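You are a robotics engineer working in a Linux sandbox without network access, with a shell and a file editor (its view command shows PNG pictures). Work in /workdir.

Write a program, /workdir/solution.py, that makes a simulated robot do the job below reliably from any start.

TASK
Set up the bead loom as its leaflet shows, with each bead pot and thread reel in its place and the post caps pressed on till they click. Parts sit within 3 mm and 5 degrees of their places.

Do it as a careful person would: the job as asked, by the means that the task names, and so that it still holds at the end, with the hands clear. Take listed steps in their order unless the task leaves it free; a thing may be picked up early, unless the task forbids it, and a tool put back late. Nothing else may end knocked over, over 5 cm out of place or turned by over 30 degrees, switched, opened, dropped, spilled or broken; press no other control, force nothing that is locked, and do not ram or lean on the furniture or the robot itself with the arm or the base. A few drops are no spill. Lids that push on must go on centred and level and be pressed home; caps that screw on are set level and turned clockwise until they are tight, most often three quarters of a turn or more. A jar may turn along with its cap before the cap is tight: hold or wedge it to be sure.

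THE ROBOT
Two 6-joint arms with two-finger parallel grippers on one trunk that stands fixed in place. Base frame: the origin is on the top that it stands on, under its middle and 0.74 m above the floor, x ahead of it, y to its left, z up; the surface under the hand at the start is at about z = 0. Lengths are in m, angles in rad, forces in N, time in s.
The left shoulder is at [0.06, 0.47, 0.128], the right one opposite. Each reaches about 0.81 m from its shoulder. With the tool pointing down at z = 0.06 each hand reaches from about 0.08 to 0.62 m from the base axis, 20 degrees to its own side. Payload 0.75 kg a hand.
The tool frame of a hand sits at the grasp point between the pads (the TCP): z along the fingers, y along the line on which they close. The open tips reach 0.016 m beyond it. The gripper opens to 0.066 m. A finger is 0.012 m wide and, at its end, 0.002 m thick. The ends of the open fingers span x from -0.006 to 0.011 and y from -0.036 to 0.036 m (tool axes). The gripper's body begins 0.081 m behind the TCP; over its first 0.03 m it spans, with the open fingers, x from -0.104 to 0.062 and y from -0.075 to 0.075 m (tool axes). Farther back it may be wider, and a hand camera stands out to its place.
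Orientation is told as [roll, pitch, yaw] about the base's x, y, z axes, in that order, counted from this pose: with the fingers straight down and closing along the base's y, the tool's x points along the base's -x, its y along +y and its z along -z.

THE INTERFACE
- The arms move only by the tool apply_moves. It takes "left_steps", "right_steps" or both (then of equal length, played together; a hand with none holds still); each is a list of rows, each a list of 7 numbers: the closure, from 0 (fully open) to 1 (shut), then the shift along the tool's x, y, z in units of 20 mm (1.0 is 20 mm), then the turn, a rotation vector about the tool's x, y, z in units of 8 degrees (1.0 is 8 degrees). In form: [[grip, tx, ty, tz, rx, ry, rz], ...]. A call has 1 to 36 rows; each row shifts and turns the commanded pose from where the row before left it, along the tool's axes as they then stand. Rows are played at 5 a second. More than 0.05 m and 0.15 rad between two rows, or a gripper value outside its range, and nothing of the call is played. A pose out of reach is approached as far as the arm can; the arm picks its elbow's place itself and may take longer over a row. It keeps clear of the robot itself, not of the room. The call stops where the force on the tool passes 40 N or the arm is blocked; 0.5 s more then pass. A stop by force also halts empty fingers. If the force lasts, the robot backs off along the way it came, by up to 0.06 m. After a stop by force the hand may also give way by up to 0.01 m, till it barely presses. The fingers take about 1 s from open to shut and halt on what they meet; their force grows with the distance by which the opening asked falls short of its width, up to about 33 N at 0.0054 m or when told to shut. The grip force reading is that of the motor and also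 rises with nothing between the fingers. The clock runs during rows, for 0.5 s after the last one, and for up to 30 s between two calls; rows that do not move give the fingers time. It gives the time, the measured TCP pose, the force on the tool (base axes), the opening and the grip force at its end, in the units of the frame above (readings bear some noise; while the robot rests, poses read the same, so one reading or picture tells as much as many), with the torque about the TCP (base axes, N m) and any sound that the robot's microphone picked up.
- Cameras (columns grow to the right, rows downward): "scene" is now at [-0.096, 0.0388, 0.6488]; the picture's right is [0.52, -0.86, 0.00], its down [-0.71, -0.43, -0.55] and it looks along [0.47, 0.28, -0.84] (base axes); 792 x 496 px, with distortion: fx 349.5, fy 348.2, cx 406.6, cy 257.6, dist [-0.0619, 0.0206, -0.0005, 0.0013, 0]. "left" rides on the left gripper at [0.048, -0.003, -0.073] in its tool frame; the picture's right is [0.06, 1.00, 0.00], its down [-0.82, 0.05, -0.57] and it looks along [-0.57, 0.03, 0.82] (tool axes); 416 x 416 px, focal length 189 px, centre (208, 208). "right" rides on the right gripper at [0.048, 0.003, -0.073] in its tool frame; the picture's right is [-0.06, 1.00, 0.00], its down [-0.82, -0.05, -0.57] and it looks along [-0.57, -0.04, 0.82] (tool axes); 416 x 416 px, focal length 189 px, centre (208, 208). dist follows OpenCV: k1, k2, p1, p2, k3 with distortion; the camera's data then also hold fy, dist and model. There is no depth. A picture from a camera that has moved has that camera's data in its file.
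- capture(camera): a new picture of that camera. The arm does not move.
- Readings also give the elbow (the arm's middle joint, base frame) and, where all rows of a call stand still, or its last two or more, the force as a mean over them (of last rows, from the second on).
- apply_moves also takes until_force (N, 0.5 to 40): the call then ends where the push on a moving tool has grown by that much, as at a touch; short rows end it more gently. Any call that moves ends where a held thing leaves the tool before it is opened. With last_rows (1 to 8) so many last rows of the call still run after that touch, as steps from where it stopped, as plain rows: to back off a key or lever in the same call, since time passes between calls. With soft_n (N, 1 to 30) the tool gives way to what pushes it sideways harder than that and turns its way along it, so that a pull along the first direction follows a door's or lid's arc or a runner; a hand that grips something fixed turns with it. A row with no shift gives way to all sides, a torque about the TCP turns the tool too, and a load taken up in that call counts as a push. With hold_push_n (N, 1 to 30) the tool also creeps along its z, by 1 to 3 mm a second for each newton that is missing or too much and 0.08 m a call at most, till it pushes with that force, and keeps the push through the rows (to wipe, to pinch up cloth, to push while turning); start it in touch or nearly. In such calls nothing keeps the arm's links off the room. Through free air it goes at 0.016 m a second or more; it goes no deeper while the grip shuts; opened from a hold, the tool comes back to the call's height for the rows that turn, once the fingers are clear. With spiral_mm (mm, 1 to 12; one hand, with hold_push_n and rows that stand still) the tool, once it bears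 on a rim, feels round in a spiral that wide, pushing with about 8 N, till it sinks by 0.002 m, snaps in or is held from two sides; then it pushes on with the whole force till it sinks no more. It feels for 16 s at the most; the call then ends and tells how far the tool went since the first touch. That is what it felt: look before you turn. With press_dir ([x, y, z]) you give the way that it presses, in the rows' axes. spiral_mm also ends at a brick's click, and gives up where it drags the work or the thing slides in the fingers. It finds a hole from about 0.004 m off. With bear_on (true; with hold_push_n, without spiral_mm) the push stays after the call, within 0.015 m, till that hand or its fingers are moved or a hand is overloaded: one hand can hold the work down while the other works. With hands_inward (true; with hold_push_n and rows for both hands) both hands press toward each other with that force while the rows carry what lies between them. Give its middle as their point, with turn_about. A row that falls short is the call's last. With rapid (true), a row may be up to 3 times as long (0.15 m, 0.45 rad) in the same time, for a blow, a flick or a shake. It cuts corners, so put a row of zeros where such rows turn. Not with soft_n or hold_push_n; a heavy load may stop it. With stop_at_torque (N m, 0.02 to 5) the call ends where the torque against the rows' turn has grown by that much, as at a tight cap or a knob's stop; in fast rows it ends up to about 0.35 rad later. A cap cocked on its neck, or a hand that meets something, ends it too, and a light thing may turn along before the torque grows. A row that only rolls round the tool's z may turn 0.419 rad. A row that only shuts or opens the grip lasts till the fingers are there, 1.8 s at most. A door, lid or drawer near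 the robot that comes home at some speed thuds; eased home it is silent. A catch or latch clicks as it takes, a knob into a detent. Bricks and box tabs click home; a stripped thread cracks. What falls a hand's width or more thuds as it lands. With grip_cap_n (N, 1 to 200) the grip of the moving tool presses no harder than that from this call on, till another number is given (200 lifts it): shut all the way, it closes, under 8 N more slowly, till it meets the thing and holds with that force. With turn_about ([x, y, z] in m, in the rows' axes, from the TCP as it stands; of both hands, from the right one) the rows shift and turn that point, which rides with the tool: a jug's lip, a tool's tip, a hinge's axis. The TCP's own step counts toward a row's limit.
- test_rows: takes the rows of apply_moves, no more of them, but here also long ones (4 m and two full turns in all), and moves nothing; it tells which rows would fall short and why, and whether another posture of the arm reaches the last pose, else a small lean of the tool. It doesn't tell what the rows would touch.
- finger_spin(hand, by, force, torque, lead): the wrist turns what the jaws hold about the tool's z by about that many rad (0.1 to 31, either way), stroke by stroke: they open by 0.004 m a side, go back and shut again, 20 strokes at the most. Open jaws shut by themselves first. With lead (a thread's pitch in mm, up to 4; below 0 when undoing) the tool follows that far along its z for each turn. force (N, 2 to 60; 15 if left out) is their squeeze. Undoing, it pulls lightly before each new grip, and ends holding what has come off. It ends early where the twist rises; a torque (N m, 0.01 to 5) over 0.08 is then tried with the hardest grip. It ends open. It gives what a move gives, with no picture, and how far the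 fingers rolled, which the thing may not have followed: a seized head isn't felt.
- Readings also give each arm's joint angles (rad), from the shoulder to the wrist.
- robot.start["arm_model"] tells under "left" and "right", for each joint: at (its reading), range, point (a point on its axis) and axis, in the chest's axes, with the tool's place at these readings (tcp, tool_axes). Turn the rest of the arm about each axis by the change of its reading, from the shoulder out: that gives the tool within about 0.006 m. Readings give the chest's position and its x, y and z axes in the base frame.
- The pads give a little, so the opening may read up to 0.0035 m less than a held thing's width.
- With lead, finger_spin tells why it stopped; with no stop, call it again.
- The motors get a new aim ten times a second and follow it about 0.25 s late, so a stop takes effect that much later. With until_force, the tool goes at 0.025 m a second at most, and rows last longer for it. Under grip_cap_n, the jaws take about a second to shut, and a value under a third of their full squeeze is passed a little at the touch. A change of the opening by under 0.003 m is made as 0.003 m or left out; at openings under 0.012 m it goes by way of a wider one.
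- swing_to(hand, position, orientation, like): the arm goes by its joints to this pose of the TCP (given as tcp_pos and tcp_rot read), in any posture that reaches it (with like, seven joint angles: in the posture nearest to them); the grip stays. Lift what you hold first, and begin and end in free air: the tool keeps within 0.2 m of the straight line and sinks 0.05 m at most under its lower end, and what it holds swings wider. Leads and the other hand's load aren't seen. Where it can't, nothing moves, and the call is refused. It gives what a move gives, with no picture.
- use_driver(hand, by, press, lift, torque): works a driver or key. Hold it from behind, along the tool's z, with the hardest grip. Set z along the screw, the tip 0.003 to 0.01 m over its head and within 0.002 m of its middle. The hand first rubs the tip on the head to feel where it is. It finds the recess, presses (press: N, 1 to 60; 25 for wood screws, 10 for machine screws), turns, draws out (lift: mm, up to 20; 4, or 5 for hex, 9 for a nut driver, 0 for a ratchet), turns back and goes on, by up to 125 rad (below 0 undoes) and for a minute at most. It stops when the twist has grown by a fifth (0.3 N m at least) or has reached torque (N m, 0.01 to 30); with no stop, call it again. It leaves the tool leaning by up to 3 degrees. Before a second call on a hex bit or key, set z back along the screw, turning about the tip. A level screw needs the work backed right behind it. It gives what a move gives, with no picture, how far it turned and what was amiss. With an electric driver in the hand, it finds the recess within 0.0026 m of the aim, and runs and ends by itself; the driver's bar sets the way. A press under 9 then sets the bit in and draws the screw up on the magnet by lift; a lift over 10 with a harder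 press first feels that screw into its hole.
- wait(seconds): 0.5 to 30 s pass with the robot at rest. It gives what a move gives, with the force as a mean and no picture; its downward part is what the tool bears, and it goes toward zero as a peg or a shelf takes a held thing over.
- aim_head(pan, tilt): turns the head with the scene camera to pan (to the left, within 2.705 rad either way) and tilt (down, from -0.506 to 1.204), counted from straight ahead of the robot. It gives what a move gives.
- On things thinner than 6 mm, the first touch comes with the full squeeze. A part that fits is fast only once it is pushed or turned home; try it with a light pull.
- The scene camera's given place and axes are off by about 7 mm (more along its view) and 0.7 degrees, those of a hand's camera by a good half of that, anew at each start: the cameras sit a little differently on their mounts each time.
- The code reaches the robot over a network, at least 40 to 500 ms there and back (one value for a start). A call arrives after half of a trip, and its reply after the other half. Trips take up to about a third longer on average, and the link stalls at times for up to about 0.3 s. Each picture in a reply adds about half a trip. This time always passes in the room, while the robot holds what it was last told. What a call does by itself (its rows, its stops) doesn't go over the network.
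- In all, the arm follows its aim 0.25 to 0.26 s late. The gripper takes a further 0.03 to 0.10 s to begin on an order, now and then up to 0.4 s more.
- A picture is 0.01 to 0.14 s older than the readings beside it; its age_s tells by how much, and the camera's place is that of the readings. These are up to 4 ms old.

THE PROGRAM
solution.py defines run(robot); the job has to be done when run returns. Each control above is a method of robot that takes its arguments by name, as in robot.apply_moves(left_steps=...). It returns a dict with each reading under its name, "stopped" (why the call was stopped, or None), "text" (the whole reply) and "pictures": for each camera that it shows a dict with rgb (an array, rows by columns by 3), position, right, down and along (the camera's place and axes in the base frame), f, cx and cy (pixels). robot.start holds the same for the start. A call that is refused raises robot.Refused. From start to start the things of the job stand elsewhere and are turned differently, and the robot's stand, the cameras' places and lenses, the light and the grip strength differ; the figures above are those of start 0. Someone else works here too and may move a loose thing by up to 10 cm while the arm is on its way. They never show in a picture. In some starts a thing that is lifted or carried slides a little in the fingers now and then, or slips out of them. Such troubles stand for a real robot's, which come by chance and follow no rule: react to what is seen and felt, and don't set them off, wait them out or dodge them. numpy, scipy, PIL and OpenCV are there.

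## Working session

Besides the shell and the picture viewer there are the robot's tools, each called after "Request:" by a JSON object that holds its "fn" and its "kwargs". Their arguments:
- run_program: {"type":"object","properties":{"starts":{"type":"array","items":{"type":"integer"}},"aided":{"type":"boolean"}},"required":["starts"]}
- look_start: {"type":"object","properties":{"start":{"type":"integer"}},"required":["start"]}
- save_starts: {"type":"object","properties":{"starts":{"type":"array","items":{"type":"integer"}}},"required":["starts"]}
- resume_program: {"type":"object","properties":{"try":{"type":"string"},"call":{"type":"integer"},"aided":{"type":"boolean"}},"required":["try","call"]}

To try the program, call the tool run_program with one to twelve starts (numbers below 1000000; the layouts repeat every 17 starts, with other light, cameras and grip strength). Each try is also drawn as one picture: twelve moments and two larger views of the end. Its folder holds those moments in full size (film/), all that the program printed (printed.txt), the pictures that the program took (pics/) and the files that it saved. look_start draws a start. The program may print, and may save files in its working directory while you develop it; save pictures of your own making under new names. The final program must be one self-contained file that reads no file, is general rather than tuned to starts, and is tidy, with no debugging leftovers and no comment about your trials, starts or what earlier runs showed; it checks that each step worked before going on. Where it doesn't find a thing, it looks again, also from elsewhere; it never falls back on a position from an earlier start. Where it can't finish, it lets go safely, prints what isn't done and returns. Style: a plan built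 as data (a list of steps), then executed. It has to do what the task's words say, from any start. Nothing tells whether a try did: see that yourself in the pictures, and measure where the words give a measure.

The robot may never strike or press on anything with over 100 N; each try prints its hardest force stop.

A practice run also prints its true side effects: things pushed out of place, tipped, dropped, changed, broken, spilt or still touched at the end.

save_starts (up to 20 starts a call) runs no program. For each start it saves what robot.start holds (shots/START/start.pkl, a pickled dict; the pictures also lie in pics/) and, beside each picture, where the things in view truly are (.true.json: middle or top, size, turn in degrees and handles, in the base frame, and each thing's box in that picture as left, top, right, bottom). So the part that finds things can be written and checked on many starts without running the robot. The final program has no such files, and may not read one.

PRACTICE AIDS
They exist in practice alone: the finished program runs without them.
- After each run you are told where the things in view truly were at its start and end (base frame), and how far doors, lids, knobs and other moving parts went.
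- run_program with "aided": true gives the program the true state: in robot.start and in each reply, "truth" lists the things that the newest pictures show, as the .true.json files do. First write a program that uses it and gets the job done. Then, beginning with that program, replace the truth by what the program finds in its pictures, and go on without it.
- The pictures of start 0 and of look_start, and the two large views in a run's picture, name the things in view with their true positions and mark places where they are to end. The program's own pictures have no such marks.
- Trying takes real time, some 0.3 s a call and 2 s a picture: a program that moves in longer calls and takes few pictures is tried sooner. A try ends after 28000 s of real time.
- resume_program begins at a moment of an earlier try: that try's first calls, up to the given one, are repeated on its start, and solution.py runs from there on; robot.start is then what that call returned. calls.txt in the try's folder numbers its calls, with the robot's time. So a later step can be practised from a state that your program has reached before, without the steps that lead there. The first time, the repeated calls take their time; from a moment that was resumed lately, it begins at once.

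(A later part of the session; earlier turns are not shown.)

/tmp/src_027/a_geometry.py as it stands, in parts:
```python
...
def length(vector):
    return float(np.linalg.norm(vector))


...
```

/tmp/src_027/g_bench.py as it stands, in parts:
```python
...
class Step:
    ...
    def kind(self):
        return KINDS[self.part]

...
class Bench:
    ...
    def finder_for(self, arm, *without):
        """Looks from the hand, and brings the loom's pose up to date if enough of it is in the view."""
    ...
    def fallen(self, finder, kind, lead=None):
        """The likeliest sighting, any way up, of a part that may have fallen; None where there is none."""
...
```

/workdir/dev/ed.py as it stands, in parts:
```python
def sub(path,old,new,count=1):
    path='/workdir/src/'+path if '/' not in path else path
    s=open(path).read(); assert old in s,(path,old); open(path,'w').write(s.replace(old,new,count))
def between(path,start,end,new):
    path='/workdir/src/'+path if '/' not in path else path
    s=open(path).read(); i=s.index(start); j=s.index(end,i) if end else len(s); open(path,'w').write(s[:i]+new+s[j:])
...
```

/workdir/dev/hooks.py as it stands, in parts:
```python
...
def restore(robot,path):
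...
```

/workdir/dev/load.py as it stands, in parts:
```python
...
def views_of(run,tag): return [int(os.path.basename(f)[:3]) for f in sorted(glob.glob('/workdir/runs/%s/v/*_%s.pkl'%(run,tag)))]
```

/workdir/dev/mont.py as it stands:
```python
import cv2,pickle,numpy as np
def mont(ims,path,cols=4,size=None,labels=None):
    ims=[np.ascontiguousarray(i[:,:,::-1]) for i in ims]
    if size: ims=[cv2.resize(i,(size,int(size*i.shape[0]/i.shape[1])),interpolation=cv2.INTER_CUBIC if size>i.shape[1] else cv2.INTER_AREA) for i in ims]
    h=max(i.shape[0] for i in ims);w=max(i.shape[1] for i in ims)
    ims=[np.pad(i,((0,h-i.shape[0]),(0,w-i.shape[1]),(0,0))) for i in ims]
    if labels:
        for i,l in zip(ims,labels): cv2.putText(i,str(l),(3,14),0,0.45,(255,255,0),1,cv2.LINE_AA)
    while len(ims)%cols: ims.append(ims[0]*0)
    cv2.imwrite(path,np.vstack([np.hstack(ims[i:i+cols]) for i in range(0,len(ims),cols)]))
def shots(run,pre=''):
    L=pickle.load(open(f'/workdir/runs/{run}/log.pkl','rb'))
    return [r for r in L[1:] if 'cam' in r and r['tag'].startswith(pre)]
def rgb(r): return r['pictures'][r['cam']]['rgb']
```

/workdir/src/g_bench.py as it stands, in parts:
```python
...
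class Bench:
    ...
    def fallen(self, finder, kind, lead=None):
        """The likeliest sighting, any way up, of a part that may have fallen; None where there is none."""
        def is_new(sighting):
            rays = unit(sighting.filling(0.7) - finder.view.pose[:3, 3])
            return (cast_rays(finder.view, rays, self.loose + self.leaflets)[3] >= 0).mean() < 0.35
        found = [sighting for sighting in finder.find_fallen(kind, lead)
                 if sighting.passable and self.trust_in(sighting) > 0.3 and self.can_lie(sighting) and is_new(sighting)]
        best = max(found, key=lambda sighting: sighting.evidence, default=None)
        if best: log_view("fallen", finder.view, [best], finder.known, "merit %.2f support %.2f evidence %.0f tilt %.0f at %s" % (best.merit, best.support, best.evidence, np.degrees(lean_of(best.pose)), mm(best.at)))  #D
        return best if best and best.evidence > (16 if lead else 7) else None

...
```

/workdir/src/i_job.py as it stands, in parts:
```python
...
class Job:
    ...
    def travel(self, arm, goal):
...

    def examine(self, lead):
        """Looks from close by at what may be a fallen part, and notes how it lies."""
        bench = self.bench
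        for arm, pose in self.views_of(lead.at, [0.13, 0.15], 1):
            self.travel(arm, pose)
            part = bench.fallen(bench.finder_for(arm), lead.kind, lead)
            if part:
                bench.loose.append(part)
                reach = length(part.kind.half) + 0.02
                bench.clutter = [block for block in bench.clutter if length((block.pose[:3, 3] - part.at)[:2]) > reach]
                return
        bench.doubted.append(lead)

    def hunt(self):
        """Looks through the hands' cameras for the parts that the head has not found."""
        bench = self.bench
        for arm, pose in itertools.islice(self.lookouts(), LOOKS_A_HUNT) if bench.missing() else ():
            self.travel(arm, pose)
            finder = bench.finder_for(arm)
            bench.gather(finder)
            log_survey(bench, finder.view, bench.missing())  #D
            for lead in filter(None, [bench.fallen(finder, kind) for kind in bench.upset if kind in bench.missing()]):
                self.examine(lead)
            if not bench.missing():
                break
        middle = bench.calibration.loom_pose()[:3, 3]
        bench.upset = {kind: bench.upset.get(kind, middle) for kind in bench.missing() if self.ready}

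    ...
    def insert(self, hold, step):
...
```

```bash
cd /workdir; cat src/e_arm.py | sed -n 1,292p; grep -n "" runs/027_start79/log.txt | sed -n '60,140p' | cut -c1-200
```

```text
# ---------------------------------------------------------------- the robot

SIDES = ("left", "right")
TOOL_DOWN = np.diag([-1.0, 1.0, -1.0])
WIDEST = 0.066
NEAREST_WALL = 0.58     # the y that the room's left wall is taken to have until it has been seen
BIAS_STEP = np.array([0.003, 0.003, 0.004, 0.01, 0.01, 0.01])
ROW_SHIFT, ROW_TURN, ROWS_A_CALL = 0.02, np.radians(8), 36


class Setback(Exception):
    """Something did not go as planned; the step may be tried again."""


def about_y(angle):
    return turn([0, angle, 0])


def about_z(angle):
    return turn([0, 0, angle])


class Chain:
    """An arm's kinematics. Its angles: waist, upper arm from upright, elbow, forearm roll, wrist pitch, tool roll."""
    WAIST_INWARD, WAIST_OUTWARD = 1.3, 0.6

    def __init__(self, start, side):
        model = start["arm_model"][side]
        points = np.array([*model["point"], model["tcp"]])[[1, 3, 5, 7]]
        self.shoulder = points[0] + start["chest position"]
        self.upper, self.fore, self.hand = np.linalg.norm(np.diff(points, axis=0), axis=1)
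        waist = sorted(np.sign(self.shoulder[1]) * np.array([-self.WAIST_INWARD, self.WAIST_OUTWARD]))
        self.limits = np.array([waist, (-1.2, 1.33), (0.42, 2.75), (-1.4, 1.4), (0.25, 2.1), (-2.93, 2.93)])

    def angles(self, pose):
        x, y, z = pose[:3, 3] - self.hand * pose[:3, 2] - self.shoulder
        cosine = (x * x + y * y + z * z - self.upper ** 2 - self.fore ** 2) / (2 * self.upper * self.fore)
        waist, bend = math.atan2(y, x), math.acos(max(-1.0, min(1.0, cosine)))
        bulge = math.atan2(self.fore * math.sin(bend), self.upper + self.fore * math.cos(bend))
        upper = math.atan2(math.hypot(x, y), z) - bulge
        wrist = (about_z(waist) @ about_y(upper + bend)).T @ pose[:3, :3]
        return np.array([waist, upper, bend, math.atan2(wrist[1, 2], wrist[0, 2]),
                         math.acos(max(-1.0, min(1.0, wrist[2, 2]))), math.atan2(wrist[2, 1], -wrist[2, 0])])

    def joints(self, angles):
        """The places of the shoulder, the elbow and the wrist, and the tool's pose."""
        waist, upper, bend, roll, pitch, spin = angles
        forearm = about_z(waist) @ about_y(upper + bend)
        elbow = self.shoulder + self.upper * (about_z(waist) @ about_y(upper))[:, 2]
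        wrist = elbow + self.fore * forearm[:, 2]
        tool = forearm @ about_z(roll) @ about_y(pitch) @ about_z(spin)
        return self.shoulder, elbow, wrist, frame(tool, wrist + self.hand * tool[:, 2])

    def pose(self, angles):
        return self.joints(angles)[3]

    def leftmost(self, angles):
        """The greatest y that the wrist or the upper arm comes to; the latter trails the line to the elbow."""
        waist, upper, bend = angles[:3]
        corner = (self.upper * math.sin(upper - 0.2) * math.sin(waist)
                  + 0.068 * math.cos(waist) + 0.015 * abs(math.sin(waist)))
        wrist = (self.upper * math.sin(upper) + self.fore * math.sin(upper + bend)) * math.sin(waist) + 0.05
        return self.shoulder[1] + max(corner, wrist)


class Calibration:
    """A Kalman filter over what the readings leave unknown: joint offsets, flex, camera mounts and the loom's pose."""
    ARM = {"offsets": [0.025] * 5 + [0.05], "mount": [0.004] * 3 + [0.005] * 3, "flex": [0.0007] * 3 + [0.003] * 3}

    def __init__(self):
        spreads = {(side, name): spread for side in SIDES for name, spread in self.ARM.items()}
        spreads.update(scene=[0.005, 0.005, 0.01, 0.009, 0.009, 0.009], loom=[0.02, 0.02, 0.05])
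        ends = np.cumsum([len(spread) for spread in spreads.values()])
        self.slots = {name: slice(end - len(spread), end) for (name, spread), end in zip(spreads.items(), ends)}
        self.first = np.concatenate(list(spreads.values())) ** 2
        self.state, self.spread = np.zeros(len(self.first)), np.diag(self.first)

    def __getitem__(self, name):
        return self.state[self.slots[name]]

    @property
    def belief(self):
        return self.state.copy(), self.spread.copy()

    @belief.setter
    def belief(self, belief):
        self.state, self.spread = (part.copy() for part in belief)

    def loom_pose(self):
        return LOOM.standing(*self["loom"])

    def fade(self, name, kept):
        """Keeps only a share of what is known of some unknowns."""
        slot = self.slots[name]
        self.spread[slot] *= kept
        self.spread[:, slot] *= kept
        self.spread[slot, slot] += np.diag(self.first[slot]) * (1 - kept ** 2)
        if name != "loom":
            self.state[slot] *= kept

    def loosen(self, name, spreads):
        """Allows for a change in some unknowns."""
        self.spread[self.slots[name], self.slots[name]] += np.diag(np.square(spreads))

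    def learn(self, view, bodies, others, predict):
        """Takes a view in, and tells how much of the bodies' outline it bears out.

        `predict` gives the camera's pose and that of the first body, which carries the rest."""
        state, (camera, pose) = self.state, predict()
        slopes = []
        for step in np.eye(len(state)) * 1e-5:
            self.state = state + step
            slopes.append(np.r_[difference(predict()[0], camera), difference(predict()[1], pose)] / 1e-5)
        slope = np.array(slopes).T
        prior = slope @ self.spread @ slope.T + np.eye(12) * 1e-10
        riders = [inverse(bodies[0].pose) @ body.pose for body in bodies]

        def model(values):
            return nudged(camera, values[:6]), [nudged(pose, values[6:]) @ rider for rider in riders]
        fit = locate(view, bodies, others, model, prior, trust=0.15)
        gain = self.spread @ slope.T @ np.linalg.inv(prior)
        spread = self.spread - gain @ (prior - fit.spread) @ gain.T
        self.belief = state + gain @ fit.values, (spread + spread.T) / 2
        return fit.support @ fit.seen / max(fit.seen.sum(), 100)


class Arm:
    """Moves one arm and looks through its camera, in true poses as far as the calibration knows them."""

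    def __init__(self, robot, side, calibration):
        self.robot, self.side, self.calibration = robot, side, calibration
        self.chain, self.reply = Chain(robot.start, side), robot.start
        self.aim = self.wish = self.reading     # the pose as it is commanded, and as it is meant to be read
        self.aim_known = False
        self.heading, self.closure = np.zeros(6), 0.0
        self.told_mount = inverse(self.reading) @ View(robot.start["pictures"][side]).told_pose
        self.bias, self.sounds, self.wall = np.zeros(6), [], NEAREST_WALL

    @property
    def reading(self):
        rotation = Rotation.from_euler("xyz", self.reply[self.side + "_tcp_rot"]).as_matrix()
        return frame(rotation @ TOOL_DOWN, self.reply[self.side + "_tcp_pos"])

    @property
    def width(self):
        return self.reply[self.side + "_width"]

    @property
    def pose(self):
        return self.true_of(self.reading)

    @property
    def target(self):
        return self.true_of(self.wish)

    @property
    def mount(self):
        return nudged(self.told_mount, self.calibration[self.side, "mount"])

    def true_of(self, reading):
        pose = self.chain.pose(self.chain.angles(reading) + self.calibration[self.side, "offsets"])
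        return nudged(pose, self.calibration[self.side, "flex"])

    def reading_for(self, pose):
        angles = self.chain.angles(nudged(pose, -self.calibration[self.side, "flex"]))
        return self.chain.pose(angles - self.calibration[self.side, "offsets"])

    def margin(self, pose):
        """How far the joints stay from their limits at the pose; below zero where it is out of reach."""
        angles, limits = self.chain.angles(pose), self.chain.limits
        read = angles - self.calibration[self.side, "offsets"]
        to_wall = self.wall - self.chain.leftmost(angles)
        return min((read - limits[:, 0]).min(), (limits[:, 1] - read).min(), 6 * to_wall)

    def _take(self, reply):
        self.reply = reply
        self.sounds += [str(reply["heard"])] if reply.get("heard") else []
        short = any("out of reach" in name for name in reply)
        if short or reply["stopped"]:
            self._lose_aim()
        return "out of reach" if short else reply["stopped"]

    def _lose_aim(self):
        self.aim, self.wish, self.aim_known = self.reading, self.reading, False

    def _play(self, aims, may_stop=False, **options):
        rows = []
        for aim in aims:
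            start, step = self.aim, difference(aim, self.aim)
            count = int(np.ceil(max(length(step[:3]) / 0.048, length(step[3:]) / 0.145, 1e-6)))
            for number in range(count):
                after = nudged(start, step * (number + 1) / count)
                row, self.aim = inverse(self.aim) @ after, after
                numbers = (self.closure, *row[:3, 3] / ROW_SHIFT, *turn_vector(row[:3, :3]) / ROW_TURN)
                rows.append([float(number) for number in numbers])
            self.calibration.fade((self.side, "flex"), np.exp(-length(step[:3]) / 0.4 - length(step[3:]) / 2.8))
        for first in range(0, len(rows), ROWS_A_CALL):
            steps = {self.side + "_steps": rows[first:first + ROWS_A_CALL]}
            trouble = self._take(self.robot.apply_moves(**steps, **options))
            if trouble and not may_stop:
                raise Setback(f"the {self.side} arm stopped: {trouble}")
            if trouble:
                return

    def _aim_for(self, wish):
        """The command that makes up for the shoulder's and the elbow's sag, which is greater when they lift."""
        angles = self.chain.angles(wish)
        self.heading, self.wish = np.clip(self.heading + (angles - self.chain.angles(self.wish)) / 0.003, -1, 1), wish
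        lever, lifting = np.sin(angles[1]), (1 - self.heading) / 2
        shoulder, elbow = 0.002 + 0.007 * lever + (0.025 + 0.009 * lever) * lifting[1], 0.016 * lifting[2] - 0.003
        return self.chain.pose(angles - [0, shoulder, elbow, 0, 0, 0])

    def follow(self, *legs, **options):
        """Goes straight from pose to pose; a leg is a pose and the length of its rows."""
        aims = []
        for pose, pace in legs:
            start, step = self.wish, difference(self.reading_for(pose), self.wish)
            count = int(np.ceil(max(length(step[:3]) / pace, length(step[3:]) / 0.14, 1e-6)))
            aims += [self._aim_for(nudged(start, step * (number + 1) / count)) for number in range(count)]
        self._play(aims, **options)

    def creep(self, *stages):
        """Goes slowly through the poses; after each, it aims off by as much as the joints have lagged."""
        for pose in stages:
            self.follow((nudged(pose, self.bias), 0.0035))
            log("  creep", mm(difference(self.pose, pose)), "bias", mm(self.bias))  #D
            if self.pose[2, 3] > pose[2, 3] + 0.007:
                raise Setback(f"the {self.side} hand has come down on something")
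            self.bias = self.bias + 0.8 * np.clip(difference(pose, self.pose), -BIAS_STEP, BIAS_STEP)

    def press(self, newtons, way, rows=6, **options):
        """Pushes along `way` with a held force."""
        self._play([self.aim] * rows, may_stop=True, hold_push_n=newtons,
                   press_dir=[float(value) for value in self.pose[:3, :3].T @ way], **options)
        self._lose_aim()

    def touch(self, way, newtons):
        """Goes along `way` till the push has grown by so much, and gives way again."""
        shares = np.linspace(0, 1, 1 + int(np.ceil(length(way) / 0.002)))[1:]
        self._play([shifted(self.aim, way * share) for share in shares], may_stop=True, until_force=newtons)
        self._lose_aim()

    def swing(self, reading):
        """Gives the arm an absolute command, which it goes to by its joints."""
        angles = Rotation.from_matrix(reading[:3, :3] @ TOOL_DOWN).as_euler("xyz")
        with contextlib.suppress(self.robot.Refused):
            reply = self.robot.swing_to(hand=self.side, position=reading[:3, 3].tolist(), orientation=angles.tolist(),
                                        like=list(self.reply[self.side + "_joint angles"]))
            self.aim, self.wish, self.aim_known = reading, reading, True
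            self._take(reply)

    def anchor(self):
        """In free air, makes the command known again."""
        self.bias = np.zeros(6)
        if not self.aim_known:
            self._lose_aim()
            self.swing(self.reading)

    def set_opening(self, opening):
        """The opening that the next rows ask for."""
        self.closure = float(np.clip(1 - opening / WIDEST, 0, 1))

    def grip(self, opening):
        self.set_opening(opening)
        self._play([self.aim] * 2, may_stop=True)

    def look(self, picture=None):
        """A view from the hand, with the fingers masked, and a function that tells the tool's pose in it."""
        view = View(picture or self.robot.capture(camera=self.side)["pictures"][self.side])
        reading = view.told_pose @ inverse(self.told_mount)
        view.pose = self.mount
        for side, finger in zip(BOTH, fingers(self.width)):
            root = (np.array([[29, 5.5, -48], [29, 65, -48], [29, 5.5, -64], [-26, 7, -54], [-26, 7, -72]]) * MM
                    + [0, self.width / 2, 0]) * [1, side, 1]
            mask = np.zeros_like(view.hidden)
            for corners in (np.vstack([finger.corners, root[3:]]), root):
                cv2.fillConvexPoly(mask, cv2.convexHull(np.int32(view.project(corners))), 1)
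            view.hidden |= np.maximum.accumulate(mask[:, ::side], 1)[:, ::side]
        view.hidden = cv2.dilate(view.hidden, np.ones((5, 5), np.uint8))
        view.pose = self.true_of(reading) @ self.mount
        return view, lambda: self.true_of(reading)

    def learn_mount(self, picture):
        """Finds where the camera sits on the hand from the fingers' outline."""
        view, place = View(picture), upright(0, 0, 1)
        view.hidden[235:] = 1
        hand = Body(Kind("fingers", (0, 0, 0), fingers(self.width)), place)
        before = self.calibration.belief
        if self.calibration.learn(view, [hand], [], lambda: (place @ self.mount, place)) < 0.4:
            self.calibration.belief = before
60: 153 c73 021_spot merit 0.75 support 0.80 moved [2.3 0.4 0.7 | -0.0 0.0 -0.0] blue pot err [6.2 -1.0 0.7] 0.0
61: 157 c76 022_spot merit 0.63 support 0.69 moved [-0.7 0.1 -0.9 | -0.0 0.0 0.0] blue pot err [5.6 -0.9 -0.2] 0.0
62: 160 c77   creep [-0.5 -2.0 0.9 | -0.2 0.2 0.2] bias [0.0 0.0 0.0 | 0.0 0.0 0.0]
63: 161 c78   creep [0.4 -0.5 -0.9 | 0.2 -0.0 -0.1] bias [0.4 1.6 -0.7 | 0.2 -0.1 -0.2]
64: 163 c79   creep [0.5 0.2 0.3 | 0.2 -0.1 -0.2] bias [0.1 2.0 0.1 | 0.1 -0.1 -0.1]
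65: 164 c80   creep [0.3 -0.2 0.2 | 0.2 0.0 -0.2] bias [-0.3 1.8 -0.2 | -0.1 -0.0 0.1]
66: 166 c81 gripped width 34.2 off [-0.5 -0.9 -1.2 | -0.2 0.1 -0.1]
67: 168 c82 -- put final cost 1.1
68: 173 c84 held first 0.57 best 0.65 change [-0.0 0.0 -3.8 | 0.0 0.0 -0.0]
69: 173 c84 023_loom seen True [np.float64(0.93)] blue pot err [4.9 -0.2 1.4] 0.0; loom err [4.6 0.1 0.0] 0.5
70: 177 c86   creep [-1.1 -1.2 -0.7 | -0.2 0.0 0.1] bias [0.0 0.0 0.0 | 0.0 0.0 0.0]
71: 179 c87   creep [-0.9 -0.9 -0.5 | -0.3 0.0 0.0] bias [0.9 1.0 0.5 | 0.2 -0.0 -0.1]
72: 179 c88 held first 0.63 best 0.67 change [0.7 0.0 -1.0 | 0.0 0.8 0.0]
73: 179 c88 024_loom seen True [np.float64(0.79)] blue pot err [4.3 -0.8 2.8] 0.0; loom err [4.6 0.1 0.0] 0.5
74: 181 c89   creep [-0.4 -0.9 -3.2 | -0.4 0.4 -0.1] bias [1.6 1.7 0.9 | 0.4 -0.0 -0.1]
75: 183 c90   creep [-0.2 -1.4 -1.8 | -0.2 0.2 -0.1] bias [1.9 2.4 3.5 | 0.7 -0.3 -0.0]
76: 183 c90 at entry [-0.2 -1.5 5.7 | -0.2 0.2 -0.1] pot [0.257, 0.026, 0.036] yaw 95 z [0.022, 0.05]
77: 184 c91 entered [-0.3 -1.1 3.1 | 0.0 0.1 0.1] pot [0.256, 0.026, 0.033] yaw 95 z [0.019, 0.047] [-2.0, -5.0, 6.8]
78: 197 c92 spiral [-6.2 -5.7 2.5 | 1.2 -0.8 0.2] pot [0.251, 0.022, 0.033] yaw 95 z [0.019, 0.047] [-0.5, -1.7, 13.3] [[-0.0059, -0.0047, -0.0004]]
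79: 202 c95 let go pot [0.251, 0.021, 0.033] yaw 95 z [0.019, 0.047]
80: 202 c96 025_loom seen True [np.float64(0.85)] loom err [5.4 1.7 0.0] -0.0
81: 202 c96 026_check blue pot at 56, -26 mm support 0.76 off [-0.0 -0.1 0.2 | 0.2 -0.1 -0.0] blue pot err [5.3 1.0 0.2] 0.0
82: 202 c96 == black reel at -35, 36 mm   final left from [454.3 75.8 19.0] width 29 place [0.0 0.0 2.0] tilt 0>0 lean -12 roll 0.00 cost 0.1 0.1 0.0 cpu 14
83: 213 c100 027_spot merit 0.85 support 0.98 moved [2.3 1.5 0.1 | 0.0 -0.0 0.0] black reel err [5.6 2.3 0.1] 0.0
84: 217 c103 028_spot merit 0.84 support 0.97 moved [-0.5 -0.2 0.2 | -0.0 -0.0 0.0] black reel err [5.1 2.1 0.3] 0.0
85: 220 c104   creep [-3.8 2.7 -1.9 | 0.5 0.3 0.0] bias [0.0 0.0 0.0 | 0.0 0.0 0.0]
86: 222 c105   creep [-1.3 0.1 1.6 | -0.1 -0.0 -0.1] bias [2.4 -2.1 1.5 | -0.4 -0.2 -0.0]
87: 224 c106   creep [0.2 -1.7 1.4 | -0.2 -0.1 -0.1] bias [3.4 -2.2 0.2 | -0.3 -0.2 0.1]
88: 225 c107   creep [0.2 -1.0 0.8 | -0.3 -0.3 -0.1] bias [3.3 -0.9 -0.9 | -0.1 -0.1 0.2]
89: 227 c108 gripped width 27.7 off [-0.0 0.5 -2.3 | -0.0 -0.1 0.0]
90: 229 c109 -- put final cost 0.1
91: 232 c111 held first 0.69 best 0.85 change [-1.5 0.1 -2.6 | -0.0 -0.9 0.0]
92: 232 c111 029_loom seen True [np.float64(0.75)] black reel err [3.4 0.5 0.0] 0.0; loom err [3.3 0.5 0.0] -0.3
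93: 237 c113   creep [-2.8 2.0 0.6 | 0.0 0.2 0.1] bias [0.0 0.0 0.0 | 0.0 0.0 0.0]
94: 239 c114   creep [-0.7 1.0 0.2 | 0.1 0.2 0.2] bias [2.3 -1.6 -0.4 | -0.0 -0.1 -0.1]
95: 239 c115 held first 0.81 best 0.81 change [-0.1 0.1 0.2 | 0.0 -0.0 -0.0]
96: 239 c115 030_loom seen True [np.float64(0.59), np.float64(0.56), np.float64(0.52)] black reel err [3.1 0.0 1.1] 0.0; loom err [4.0 0.7 0.0] -0.3
97: 242 c116   creep [-0.3 -0.0 0.1 | 0.1 -0.3 -0.1] bias [2.8 -2.3 -0.6 | -0.1 -0.3 -0.3]
98: 243 c117   creep [-0.7 1.0 -0.6 | -0.1 -0.3 -0.2] bias [3.0 -2.3 -0.7 | -0.2 -0.1 -0.2]
99: 243 c117 at entry [-0.7 1.0 27.6 | -0.1 -0.3 -0.2] 
100: 245 c118 entered [-0.1 0.5 19.4 | 0.3 0.5 -0.3] reel [0.307, 0.116, 0.057] yaw -15 z [0.038, 0.077] [-2.3, 1.3, 2.3]
101: 248 c119 entered [0.1 0.1 0.4 | 0.4 0.6 -0.1] reel [0.307, 0.115, 0.038] yaw -14 z [0.019, 0.058] [-3.1, 2.8, 12.7]
102: 253 c121 let go reel [0.307, 0.116, 0.038] yaw -14 z [0.019, 0.057]
103: 253 c122 031_loom seen True [np.float64(0.82)] loom err [4.2 0.8 0.0] -0.2
104: 253 c122 032_check black reel at -35, 36 mm support 0.95 off [-0.1 -0.1 0.2 | 0.3 -0.1 -0.0] black reel err [3.7 -0.1 0.2] 0.0
105: 253 c122 == yellow reel at 35, 36 mm   final left from [400.7 109.6 19.0] width 29 place [0.0 0.0 2.0] tilt 0>0 lean -12 roll 0.00 cost 0.1 0.4 0.0 cpu 16
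106: 256 c124 033_spot merit 0.82 support 0.93 moved [0.4 -0.3 -0.3 | -0.0 -0.0 0.0] yellow reel err [4.1 0.4 -0.3] 0.0
107: 260 c127 034_spot merit 0.81 support 0.89 moved [0.0 -0.1 -0.0 | 0.0 -0.0 0.0] yellow reel err [4.1 0.3 -0.3] 0.0
108: 262 c128   creep [-1.6 3.1 0.2 | 0.5 0.1 0.1] bias [0.0 0.0 0.0 | 0.0 0.0 0.0]
109: 264 c129   creep [-1.6 2.0 -1.9 | 0.5 0.4 -0.2] bias [1.3 -2.4 -0.2 | -0.4 -0.1 -0.0]
110: 266 c130   creep [1.5 -0.9 2.6 | -0.5 -0.3 -0.1] bias [2.5 -4.0 1.3 | -0.8 -0.4 0.1]
111: 268 c131   creep [1.4 -1.0 1.6 | -0.5 -0.2 0.1] bias [1.4 -3.3 -0.8 | -0.4 -0.1 0.2]
112: 270 c132 gripped width 27.7 off [1.1 -1.2 0.8 | -0.5 -0.2 0.2]
113: 272 c133 -- put final cost 0.5
114: 274 c135 held first 0.73 best 0.73 change [-0.2 0.1 -0.1 | -0.0 0.4 0.0]
115: 274 c135 035_loom seen True [np.float64(0.86)] yellow reel err [5.0 -1.3 -1.0] 0.0; loom err [4.3 0.4 0.0] -0.1
116: 278 c137   creep [-2.0 2.5 1.2 | 0.5 0.2 0.2] bias [0.0 0.0 0.0 | 0.0 0.0 0.0]
117: 280 c138   creep [-0.6 1.1 0.1 | 0.1 0.1 0.1] bias [1.6 -2.0 -1.0 | -0.4 -0.2 -0.1]
118: 280 c139 held first 0.68 best 0.68 change [0.0 0.0 -0.2 | -0.0 0.0 0.0]
119: 280 c139 036_loom seen True [np.float64(0.73)] yellow reel err [4.3 -0.2 -0.0] 0.0; loom err [4.3 0.4 0.0] -0.1
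120: 283 c140   creep [-0.2 0.5 -0.7 | -0.3 -0.2 -0.1] bias [2.1 -2.9 -1.1 | -0.4 -0.3 -0.2]
121: 284 c141   creep [-0.3 0.6 -1.1 | -0.1 -0.0 -0.2] bias [2.2 -3.3 -0.5 | -0.2 -0.1 -0.1]
122: 284 c141 at entry [-0.3 0.6 27.1 | -0.1 -0.0 -0.2] 
123: 285 c142 entered [0.1 0.3 21.9 | -0.0 0.1 -0.2]  [0.5, -0.6, 2.9]
124: 288 c143 entered [0.2 0.2 -0.1 | -0.1 -0.0 0.0] reel [0.311, 0.046, 0.039] yaw 154 z [0.02, 0.058] [0.7, -0.9, 4.1]
125: 292 c145 let go reel [0.311, 0.046, 0.038] yaw 154 z [0.019, 0.057]
126: 292 c146 037_loom seen True [np.float64(0.86)] loom err [4.5 0.3 0.0] -0.0
127: 292 c146 038_check yellow reel at 35, 36 mm support 0.89 off [0.0 0.1 -0.0 | -0.1 -0.3 -0.0] yellow reel err [4.9 0.0 -0.0] 0.0
128: 292 c146 == comb at -102, 0 mm   final left from [407.9 394.7 30.0] width 22 place [0.0 0.0 7.0] tilt 0>0 lean 0 roll 0.00 cost 0.1 0.1 0.0 cpu 17
129: 297 c148 039_spot merit 0.56 support 0.77 moved [1.0 1.6 0.5 | -0.0 0.0 0.2] comb err [1.9 2.4 0.5] 0.9
130: 301 c151 040_spot merit 0.59 support 0.74 moved [0.2 0.2 1.1 | -0.0 0.0 -0.1] comb err [2.1 2.5 1.6] 0.8
131: 304 c152   creep [-2.3 1.6 1.3 | 0.3 0.3 0.1] bias [0.0 0.0 0.0 | 0.0 0.0 0.0]
132: 306 c153   creep [-0.1 0.6 0.0 | -0.1 -0.2 0.0] bias [1.9 -1.3 -1.0 | -0.3 -0.3 -0.1]
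133: 308 c154   creep [0.1 0.5 -0.4 | 0.0 0.2 0.0] bias [2.0 -1.8 -1.1 | -0.2 -0.1 -0.1]
134: 309 c155   creep [0.5 0.5 1.1 | -0.1 0.1 0.1] bias [1.9 -2.2 -0.8 | -0.2 -0.3 -0.1]
135: 311 c156 gripped width 21.2 off [0.2 0.6 -0.2 | 0.1 -0.0 0.1]
136: 313 c157 -- put final cost 0.1
137: 316 c159 held first 0.69 best 0.73 change [-0.1 0.3 -1.1 | 0.3 0.6 0.1]
138: 316 c159 041_loom seen True [np.float64(0.78)] comb err [3.9 0.7 0.3] 0.5; loom err [4.7 0.7 0.0] -0.1
139: 321 c161   creep [-1.4 3.6 0.5 | 0.3 0.5 0.0] bias [0.0 0.0 0.0 | 0.0 0.0 0.0]
140: 323 c162   creep [-0.4 1.8 -0.2 | 0.1 0.1 0.1] bias [1.1 -2.4 -0.4 | -0.2 -0.4 -0.0]
```

```bash
cd /workdir; grep -v creep runs/027_start79/log.txt | sed -n '/c170 /,$p' | head -50 | cut -c1-220; ls runs/027_start79/cp | tr '\n' ' '; cat dev/load.py | head -40; sed -n 1,40p dev/t11.py
```

```text
 336 c170 043_loom seen True [np.float64(0.77)] loom err [4.8 0.8 0.0] -0.0
 336 c170 044_check comb at -102, 0 mm support 0.80 off [-0.3 -0.1 0.5 | 0.1 0.9 -0.0] comb err [4.4 0.5 0.5] -0.0
 336 c170 == comb at 102, 0 mm   RELAY to [240.0 -175.0 30.0] left from [59.4 280.2 30.0] width 22 place [0.0 0.0 7.0] tilt 0>0 lean 36 roll 0.00 cost 1.8 2.0 2.7 cpu 20
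 343 c173 045_spot merit 0.66 support 0.83 moved [2.0 -1.6 -1.3 | 0.0 -0.0 0.4] comb err [3.4 -1.3 -1.3] 0.0
 347 c176 046_spot merit 0.64 support 0.80 moved [-0.5 0.1 -0.2 | -0.0 -0.0 -0.0] comb err [2.9 -1.2 -1.4] 0.0
 358 c181 gripped width 21.2 off [-0.9 0.9 -0.9 | 0.2 0.0 -0.1]
 361 c182 !! apply_moves stopped in row 6 (left hand): the held thing left the tool; the commanded pose is now the measured one {}
 361 c182 SETBACK the left arm stopped: stopped in row 6 (left hand): the held thing left the tool; the commanded pose is now the measured one
 370 c188 047_survey missing ['comb'] leaflets 2 merits cap:0.86 cap:0.84 post:0.83 post:0.81 cpu 23
 370 c188     loom err [4.8 0.7 0.0] 0.0; cap err [26.7 313.6 0.0] 10.2; roller err [7.0 0.8 -0.5] 0.1; roller err [5.9 0.9 -0.5] 0.8
 375 c190 048_survey missing ['comb'] leaflets 2 merits cap:0.86 cap:0.84 post:0.83 post:0.81 cpu 24
 375 c190     loom err [4.0 0.7 0.0] -0.1; cap err [26.7 313.6 0.0] 10.2; roller err [7.0 0.8 -0.5] 0.1; roller err [5.9 0.9 -0.5] 0.8
 379 c192 049_survey missing ['comb'] leaflets 2 merits cap:0.86 cap:0.84 post:0.83 post:0.81 cpu 25
 379 c192     loom err [3.6 0.9 0.0] -0.1; cap err [26.7 313.6 0.0] 10.2; roller err [7.0 0.8 -0.5] 0.1; roller err [5.9 0.9 -0.5] 0.8
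 390 c196 050_survey missing ['comb'] leaflets 2 merits cap:0.86 cap:0.84 post:0.83 post:0.81 cpu 27
 390 c196     loom err [3.5 0.8 0.0] -0.1; cap err [26.7 313.6 0.0] 10.2; roller err [7.0 0.8 -0.5] 0.1; roller err [5.9 0.9 -0.5] 0.8
 390 c196 051_fallen merit 0.81 support 0.93 evidence 151 tilt 0 at [59.5 276.7 28.6] comb err [2.5 -1.3 -1.4] 0.4
 407 c199 052_survey missing ['comb'] leaflets 2 merits cap:0.86 cap:0.84 post:0.83 post:0.81 cpu 32
 407 c199     loom err [3.5 0.8 0.0] -0.1; cap err [26.7 313.6 0.0] 10.2; roller err [7.0 0.8 -0.5] 0.1; roller err [5.9 0.9 -0.5] 0.8
 418 c201 053_survey missing ['comb'] leaflets 2 merits cap:0.86 cap:0.84 post:0.83 post:0.81 cpu 39
 418 c201     loom err [3.6 0.7 0.0] -0.1; cap err [26.7 313.6 0.0] 10.2; roller err [7.0 0.8 -0.5] 0.1; roller err [5.9 0.9 -0.5] 0.8
 430 c203 054_survey missing ['comb'] leaflets 2 merits cap:0.86 cap:0.84 post:0.83 post:0.81 cpu 44
 430 c203     loom err [3.6 0.7 0.0] -0.1; cap err [26.7 313.6 0.0] 10.2; roller err [7.0 0.8 -0.5] 0.1; roller err [5.9 0.9 -0.5] 0.8
 444 c205 055_survey missing ['comb'] leaflets 2 merits cap:0.86 cap:0.84 post:0.83 post:0.81 cpu 50
 444 c205     loom err [3.6 0.7 0.0] -0.1; cap err [26.7 313.6 0.0] 10.2; roller err [7.0 0.8 -0.5] 0.1; roller err [5.9 0.9 -0.5] 0.8
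 454 c207 056_survey missing ['comb'] leaflets 2 merits cap:0.86 cap:0.84 post:0.83 post:0.81 cpu 55
 454 c207     loom err [3.7 0.6 0.0] -0.1; cap err [26.7 313.6 0.0] 10.2; roller err [7.0 0.8 -0.5] 0.1; roller err [5.9 0.9 -0.5] 0.8
 467 c209 057_survey missing ['comb'] leaflets 2 merits cap:0.86 cap:0.84 post:0.83 post:0.81 cpu 61
 467 c209     loom err [3.7 0.6 0.0] -0.1; cap err [26.7 313.6 0.0] 10.2; roller err [7.0 0.8 -0.5] 0.1; roller err [5.9 0.9 -0.5] 0.8
 467 c209 058_fallen merit 0.62 support 0.72 evidence 76 tilt 90 at [45.7 263.4 10.6] comb err [-11.3 -14.6 -19.4] -73.1
 477 c211 059_survey missing ['comb'] leaflets 2 merits cap:0.86 cap:0.84 post:0.83 post:0.81 cpu 67
 477 c211     loom err [3.7 0.7 0.0] -0.1; cap err [26.7 313.6 0.0] 10.2; roller err [7.0 0.8 -0.5] 0.1; roller err [5.9 0.9 -0.5] 0.8
 477 c211 SETBACK no comb is in sight
 490 c215 060_survey missing ['comb'] leaflets 2 merits cap:0.84 post:0.83 post:0.82 post:0.80 cpu 72
 490 c215     loom err [3.6 0.7 0.0] -0.1; cap err [25.4 314.3 0.0] 9.6; cap err [4.1 -1.0 0.0] 0.1; roller err [5.5 0.2 -0.5] -0.1
 495 c217 061_survey missing ['comb'] leaflets 2 merits cap:0.84 post:0.83 post:0.82 post:0.80 cpu 73
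 495 c217     loom err [3.5 0.7 0.0] -0.1; cap err [25.4 314.3 0.0] 9.6; cap err [4.1 -1.0 0.0] 0.1; roller err [5.5 0.2 -0.5] -0.1
 499 c219 062_survey missing ['comb'] leaflets 2 merits cap:0.84 post:0.83 post:0.82 post:0.80 cpu 74
 499 c219     loom err [3.3 0.7 0.0] -0.2; cap err [25.4 314.3 0.0] 9.6; cap err [4.1 -1.0 0.0] 0.1; roller err [5.5 0.2 -0.5] -0.1
 506 c223 063_survey missing ['comb'] leaflets 2 merits cap:0.84 post:0.83 post:0.82 post:0.80 cpu 76
 506 c223     loom err [3.3 0.7 0.0] -0.2; cap err [25.4 314.3 0.0] 9.6; cap err [4.1 -1.0 0.0] 0.1; roller err [5.5 0.2 -0.5] -0.1
 506 c223 064_fallen merit 0.67 support 0.82 evidence 199 tilt 0 at [60.3 277.0 28.9] comb err [3.3 -1.0 -1.1] 0.2
 517 c225 065_survey missing ['comb'] leaflets 2 merits cap:0.84 post:0.83 post:0.82 post:0.80 cpu 83
 517 c225     loom err [3.3 0.7 0.0] -0.2; cap err [25.4 314.3 0.0] 9.6; cap err [4.1 -1.0 0.0] 0.1; roller err [5.5 0.2 -0.5] -0.1
 528 c227 066_survey missing ['comb'] leaflets 2 merits cap:0.84 post:0.83 post:0.82 post:0.80 cpu 89
 528 c227     loom err [3.3 0.7 0.0] -0.2; cap err [25.4 314.3 0.0] 9.6; cap err [4.1 -1.0 0.0] 0.1; roller err [5.5 0.2 -0.5] -0.1
 537 c229 067_survey missing ['comb'] leaflets 2 merits cap:0.84 post:0.83 post:0.82 post:0.80 cpu 95
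 537 c229     loom err [3.3 0.7 0.0] -0.2; cap err [25.4 314.3 0.0] 9.6; cap err [4.1 -1.0 0.0] 0.1; roller err [5.5 0.2 -0.5] -0.1
 537 c229 068_fallen merit 0.66 support 0.85 evidence 210 tilt 0 at [60.3 276.9 29.2] comb err [3.3 -1.1 -0.8] 0.2
 548 c231 069_survey missing ['comb'] leaflets 2 merits cap:0.84 post:0.83 post:0.82 post:0.80 cpu 101
0022.pkl 0033.pkl 0046.pkl 0058.pkl 0071.pkl 0082.pkl 0096.pkl 0109.pkl 0122.pkl 0133.pkl 0146.pkl 0157.pkl 0170.pkl 0192.pkl 0219.pkl 0246.pkl 0273.pkl 0300.pkl 0321.pkl 0332.pkl 0345.pkl 0356.pkl 0369.pkl 0380.pkl 0393.pkl 0404.pkl 0417.pkl 0428.pkl 0441.pkl 0452.pkl 0465.pkl 0476.pkl 0485.pkl 0497.pkl 0509.pkl 0517.pkl 0529.pkl 0538.pkl 0550.pkl 0563.pkl 0572.pkl 0584.pkl 0596.pkl 0600.pkl 0610.pkl 0619.pkl 0631.pkl 0650.pkl 0677.pkl 0705.pkl 0732.pkl 0760.pkl 0788.pkl import glob, sys, pickle, time
sys.path.insert(0,'/workdir/dev')
from mont import *
for _f in sorted(glob.glob('/workdir/src/[a-z]_*.py')):
    exec(compile(open(_f).read(),_f,'exec'))
np.set_printoptions(precision=2,suppress=True,linewidth=200)
def wrapped(angle, period=2 * np.pi): return (angle + period / 2) % period - period / 2
def draw(view,bodies,others=(),zoom=2,crop=None,match=2):
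    im=cv2.resize(view.rgb,None,fx=zoom,fy=zoom,interpolation=cv2.INTER_CUBIC)
    o=Outline(view,bodies,others,3.0/zoom*1.5)
    if len(o.points):
        px=o.pixels(view.pose,[b.pose for b in bodies]); off,q=o.match(px,match)
        for p,f,k in zip(px,off,q):
            cv2.circle(im,tuple(np.rint(((p+0.5)*zoom-0.5)*4).astype(int).tolist()),3,(0,255,0) if k>0.3 and abs(f)<1 else (255,0,255),-1,cv2.LINE_AA,2)
    if crop is not None:
        x0,y0,x1,y1=[int(max(0,c*zoom)) for c in crop]; im=im[y0:y1,x0:x1]
    return im
def truth_pose(t): return upright(*t['centre'][:2],t['foot_top_z'][0],np.radians(t['yaw']))
def truth_kind(n):
    for k in('cap','post','comb','roller'):
        if k in n: return KINDS[k]
    return KINDS.get(n.split()[0]+' '+n.split()[-1])
def truth_body(t):
    k=truth_kind(t['name'])
    return Body(k,upright(*t['centre'],np.radians(t['yaw']))) if k else Body(LOOM,LOOM.standing(*t['centre'][:2],np.radians(t['yaw'])))
def start_of(s): return pickle.load(open(f'/workdir/shots/{s}/start.pkl','rb'))
def truth_of(s):
    import json
    d=json.load(open(glob.glob(f'/workdir/shots/{s}/pics/*scene*.true.json')[0]))
    return d if isinstance(d,list) else [v for v in d.values() if isinstance(v,list)][0]
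exec(open('/workdir/dev/hooks.py').read())
ALLK=dict(KINDS,loom=LOOM,leaflet=LEAFLET)
def load_view(run,n):
    d=pickle.load(open(glob.glob('/workdir/runs/%s/v/%03d_*.pkl'%(run,n))[0],'rb')); T=d['told']
    v=View(dict(rgb=cv2.imdecode(d['png'],1),f=d['focal'][0],fy=d['focal'][1],cx=d['centre'][0]+.5,cy=d['centre'][1]+.5,dist=d['dist'],right=T[:3,0],down=T[:3,1],along=T[:3,2],position=T[:3,3]),d['pose'])
    v.hidden=cv2.imdecode(d['hidden'],0)
    return v,[Body(ALLK[k],p) for k,p in d['bodies']],[Body(ALLK[k],p) for k,p in d['others']],d
def views_of(run,tag): return [int(os.path.basename(f)[:3]) for f in sorted(glob.glob('/workdir/runs/%s/v/*_%s.pkl'%(run,tag)))]
exec(open('/workdir/dev/load.py').read())
class Fake:
    Refused=KeyError
    def __init__(s,n): s.start=start_of(n)
    def aim_head(s,**k): pass
    def capture(s,camera): return s.start
def bench_of(n):
    job=Job(Fake(n),PLAN); b=job.bench; b.survey()
    for t in truth_of(n):
        o=truth_body(t)
        if o.kind is not LOOM and not any(length(o.at-p.at)<0.02 for p in b.loose) and o.kind in b.missing(): b.loose.append(o)
    return job
def why(h,b,part):
    if not h.arm: return ''
    bl=fixed_blocks(b.arms); nm=['back','wall','pole0','pole','standL','standL2','standR','standR2']+['clutter']*len(b.clutter); bl+=b.clutter
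    for t in b.things(part):
        k=Block.around(t); bl+=k; nm+=[t.kind.name]*len(k)
    p,e=hand_points(round((h.grip.span(h.roll)+0.012)/MM)); p=carry(h.tool,p)
    return str([(n,round(g*1000)) for n,k in zip(nm,bl) for g in [Obstacles([k]).gaps(p,e).min()] if g<0.002][:4])
if __name__=='__main__':
  for n in map(int,sys.argv[1:]):
    t=time.process_time(); job=bench_of(n); b=job.bench; P=job.planner; out=['missing %s'%[k.name for k in b.missing()]] if b.missing() else []
    for step in PLAN:
        for k in range(5):
            parts=[p for p in b.loose if p.kind is step.kind]
            if not parts: break
            m=P.first_move(step,parts)
            if isinstance(m,Drag):
                l=b.calibration['loom']; new=m.loom_after(l.copy(),1)
                out.append('%s%s DRAG %.1f at %s by %s -> %s'%(step.kind.shape,step.place[:2],m.pick.cost,mm(m.pick.part[:3,3]),mm(m.pull),np.round((new-l)*[1000,1000,57.3]))); l[:]=new; continue
            if not np.isfinite(m.cost): out.append('%s%s NO WAY from %s'%(step.kind.shape,step.place[:2],mm(m.part.at))); break
            if m.pick.cost>5 or m.put.cost>5 or m.pick.roll or m.part.kind is not step.kind: out.append('%s%s(%d,%d)%s %s l%.0f r%.2f s%d %.0f/%.0f/%.0f%s%s'%('ASIDE ' if m.part.kind is not step.kind else '',m.part.kind.shape,*(m.part.at[:2]*1000),' RELAY' if m.onward else '',m.pick.arm.side[0],np.degrees(m.pick.grip.lean),m.pick.roll,m.pick.grip.cost,m.pick.cost,m.put.cost,m.onward,why(m.pick,b,m.part) if m.pick.cost>30 else '',why(m.put,b,m.part) if m.put.cost>30 else ''))
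            elif m.onward: out.append('R')
            if m.onward: m.part.pose=m.stop
            else: b.loose.remove(m.part); break
        b.done.append(step)
        if step.clicks:
            h=P.poke(step); out+=['p%.0f'%np.degrees(h.grip.lean) if h.arm else 'NOPOKE']*(not h.arm or int(h.grip.lean!=0))
    print(n,'wall %.3f cpu %.0f'%(b.arms[0].wall,time.process_time()-t),'; '.join(out),flush=True)
```

```bash
cd /workdir; cat > dev/t41.py <<'EOF'
exec(open('/workdir/dev/load.py').read())
class Fake:
    Refused=KeyError
    def __init__(s,start): s.start=start
d=pickle.load(open('/workdir/runs/027_start79/cp/0192.pkl','rb'))
st=dict(d['start']); 
job=restore(Fake(st),'/workdir/runs/027_start79/cp/0192.pkl'); b=job.bench
spot=np.array([0.0595,0.2767,0.0286])
for hs in ([0.13,0.15],[0.18],[0.21],[0.25]):
    print(hs,len(job.views_of(spot,hs,3)))
for hs in ([0.13,0.15],[0.13,0.15,0.18,0.21]):
  print(hs)
  for x in np.arange(0.6,-0.05,-0.04):
    print('%.2f '%x+''.join('#' if job.views_of(np.array([x,y,0.015]),hs,1) else '.' for y in np.arange(0.64,-0.42,-0.04)))
EOF
python3 dev/t41.py
```

```text
[0.13, 0.15] 0
[0.18] 0
[0.21] 0
[0.25] 1
[0.13, 0.15]
0.60 ###########################
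0.56 ###########################
0.52 ###########################
0.48 ###########################
0.44 ###########################
0.40 ..#########################
0.36 ..#########################
0.32 ...########################
0.28 ...########################
0.24 ...########################
0.20 ....###..##################
0.16 .........##################
0.12 ..........################.
0.08 ............#############..
0.04 ...........############....
-0.00 .............######...#....
-0.04 ...............#####.......
[0.13, 0.15, 0.18, 0.21]
0.60 ###########################
0.56 ###########################
0.52 ###########################
0.48 ###########################
0.44 ###########################
0.40 ###########################
0.36 ###########################
0.32 ##.########################
0.28 ##.########################
0.24 #..########################
0.20 ...####..##################
0.16 ...####.###################
0.12 ...####.###################
0.08 ...#....###################
0.04 ...........############..##
-0.00 ...........############....
-0.04 ..........#############....
```

```bash
cd /workdir; python3 - <<'EOF'
import sys; sys.path.insert(0,'dev')
from ed import *
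between(I,'    def examine(self, lead):','    def hunt(self):','''    def examine(self, lead):
        """Looks at what may be a fallen part from close by, where a hand can, and notes how it lies."""
        bench, part = self.bench, lead
        for arm, pose in self.views_of(lead.at, [0.13, 0.15], 1) or self.views_of(lead.at, [0.18], 1):
            self.travel(arm, pose)
            part = bench.fallen(bench.finder_for(arm), lead.kind, lead)
        if part and part.evidence > 16:
            bench.loose.append(part)
            reach = length(part.kind.half) + 0.02
            bench.clutter = [block for block in bench.clutter if length((block.pose[:3, 3] - part.at)[:2]) > reach]
        else:
            bench.doubted.append(lead)

''')
sub(G,"return best if best and best.evidence > (16 if lead else 7) else None","return best if best and best.evidence > 7 else None")
EOF
grep -n -A14 "def examine" src/i_job.py; grep -n "def askew" -B2 -A6 src/*.py; cat dev/build.py; cat dev/x_drop2.py; grep -n "c170\b\|^170\|^ *170" runs/027_start79/calls.txt | head; sed -n 168,195p runs/027_start79/calls.txt | cut -c1-150
```

```text
190:    def examine(self, lead):
191-        """Looks at what may be a fallen part from close by, where a hand can, and notes how it lies."""
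192-        bench, part = self.bench, lead
193-        for arm, pose in self.views_of(lead.at, [0.13, 0.15], 1) or self.views_of(lead.at, [0.18], 1):
194-            self.travel(arm, pose)
195-            part = bench.fallen(bench.finder_for(arm), lead.kind, lead)
196-        if part and part.evidence > 16:
197-            bench.loose.append(part)
198-            reach = length(part.kind.half) + 0.02
199-            bench.clutter = [block for block in bench.clutter if length((block.pose[:3, 3] - part.at)[:2]) > reach]
200-        else:
201-            bench.doubted.append(lead)
202-
203-    def hunt(self):
204-        """Looks through the hands' cameras for the parts that the head has not found."""
src/c_vision.py-95-
src/c_vision.py-96-    @property
src/c_vision.py:97:    def askew(self):
src/c_vision.py-98-        """Whether it does anything but stand upright on the table."""
src/c_vision.py-99-        return lean_of(self.pose) > 0.1 or self.at[2] - self.rise > 0.01
src/c_vision.py-100-
src/c_vision.py-101-    def filling(self, share):
src/c_vision.py-102-        """Points spread through a share of its box."""
src/c_vision.py-103-        return carry(self.pose, np.mgrid[-1:1:3j, -1:1:7j, -1:1:3j].reshape(3, -1).T * share * self.kind.half)
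import glob,sys
src=''.join(open(f).read() for f in sorted(glob.glob('/workdir/src/[a-z]_*.py')))
if 'final' in sys.argv:
    src=''.join(l for l in src.splitlines(True) if not l.rstrip().endswith('#D'))
else:
    src+='\n\n'+open('/workdir/dev/hooks.py').read()
    for extra in sys.argv[1:]: src+='\n\n'+open(extra).read()
open('/workdir/solution.py','w').write(src); compile(src,'solution.py','exec'); print(len(src.splitlines()),'lines')
_plain_travel=Job.travel
_DROP={'n':0,'at':None,'last':None}
def _travel(self,arm,goal):
    start=int(os.getcwd().split('start')[-1]); b=self.bench
    if _DROP['at'] is None:
        _DROP['rng']=np.random.default_rng(start); _DROP['at']=set(_DROP['rng'].choice(17,NDROPS,replace=False).tolist()) if start in DROP_STARTS else set()
        log('DROPS AT',_DROP['at'])
    if b.load and len(b.done) in _DROP['at'] and self.active is arm:
        _DROP['at'].remove(len(b.done)); arm.anchor()
        path=clear_path(arm,goal,b.obstacles(),b.load); k=int(len(path)*_DROP['rng'].uniform(0.05,0.75))
        arm.follow(*((q,0.045) for q in path[:k]),may_stop=True)
        arm.set_opening(arm.width+0.005); arm.follow(*((q,0.045) for q in path[k:k+2]),may_stop=True); arm.grip(arm.width+0.006); arm.grip(0)
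        log('DROPPED',b.load.kind.name,'at',mm(arm.pose[:3,3])); self.check_load(arm)
    return _plain_travel(self,arm,goal)
Job.travel=_travel
NDROPS,DROP_STARTS=1,range(61,200)
170:170 337.1 s capture
168 334.6 s apply_moves
169 336.6 s apply_moves
170 337.1 s capture
171 339.9 s swing_to
172 343.7 s apply_moves
173 344.2 s capture
174 346.0 s apply_moves
175 347.8 s apply_moves
176 348.3 s capture
177 350.7 s apply_moves
178 353.3 s apply_moves
179 355.1 s apply_moves
180 356.7 s apply_moves
181 358.9 s apply_moves
182 361.5 s apply_moves
183 362.9 s apply_moves
184 364.5 s apply_moves
185 365.7 s apply_moves
186 366.9 s swing_to
187 370.3 s apply_moves
188 370.8 s capture
189 375.4 s aim_head
190 375.9 s capture
191 379.3 s aim_head
192 379.8 s capture
193 381.6 s capture
194 382.6 s capture
195 390.6 s apply_moves
```

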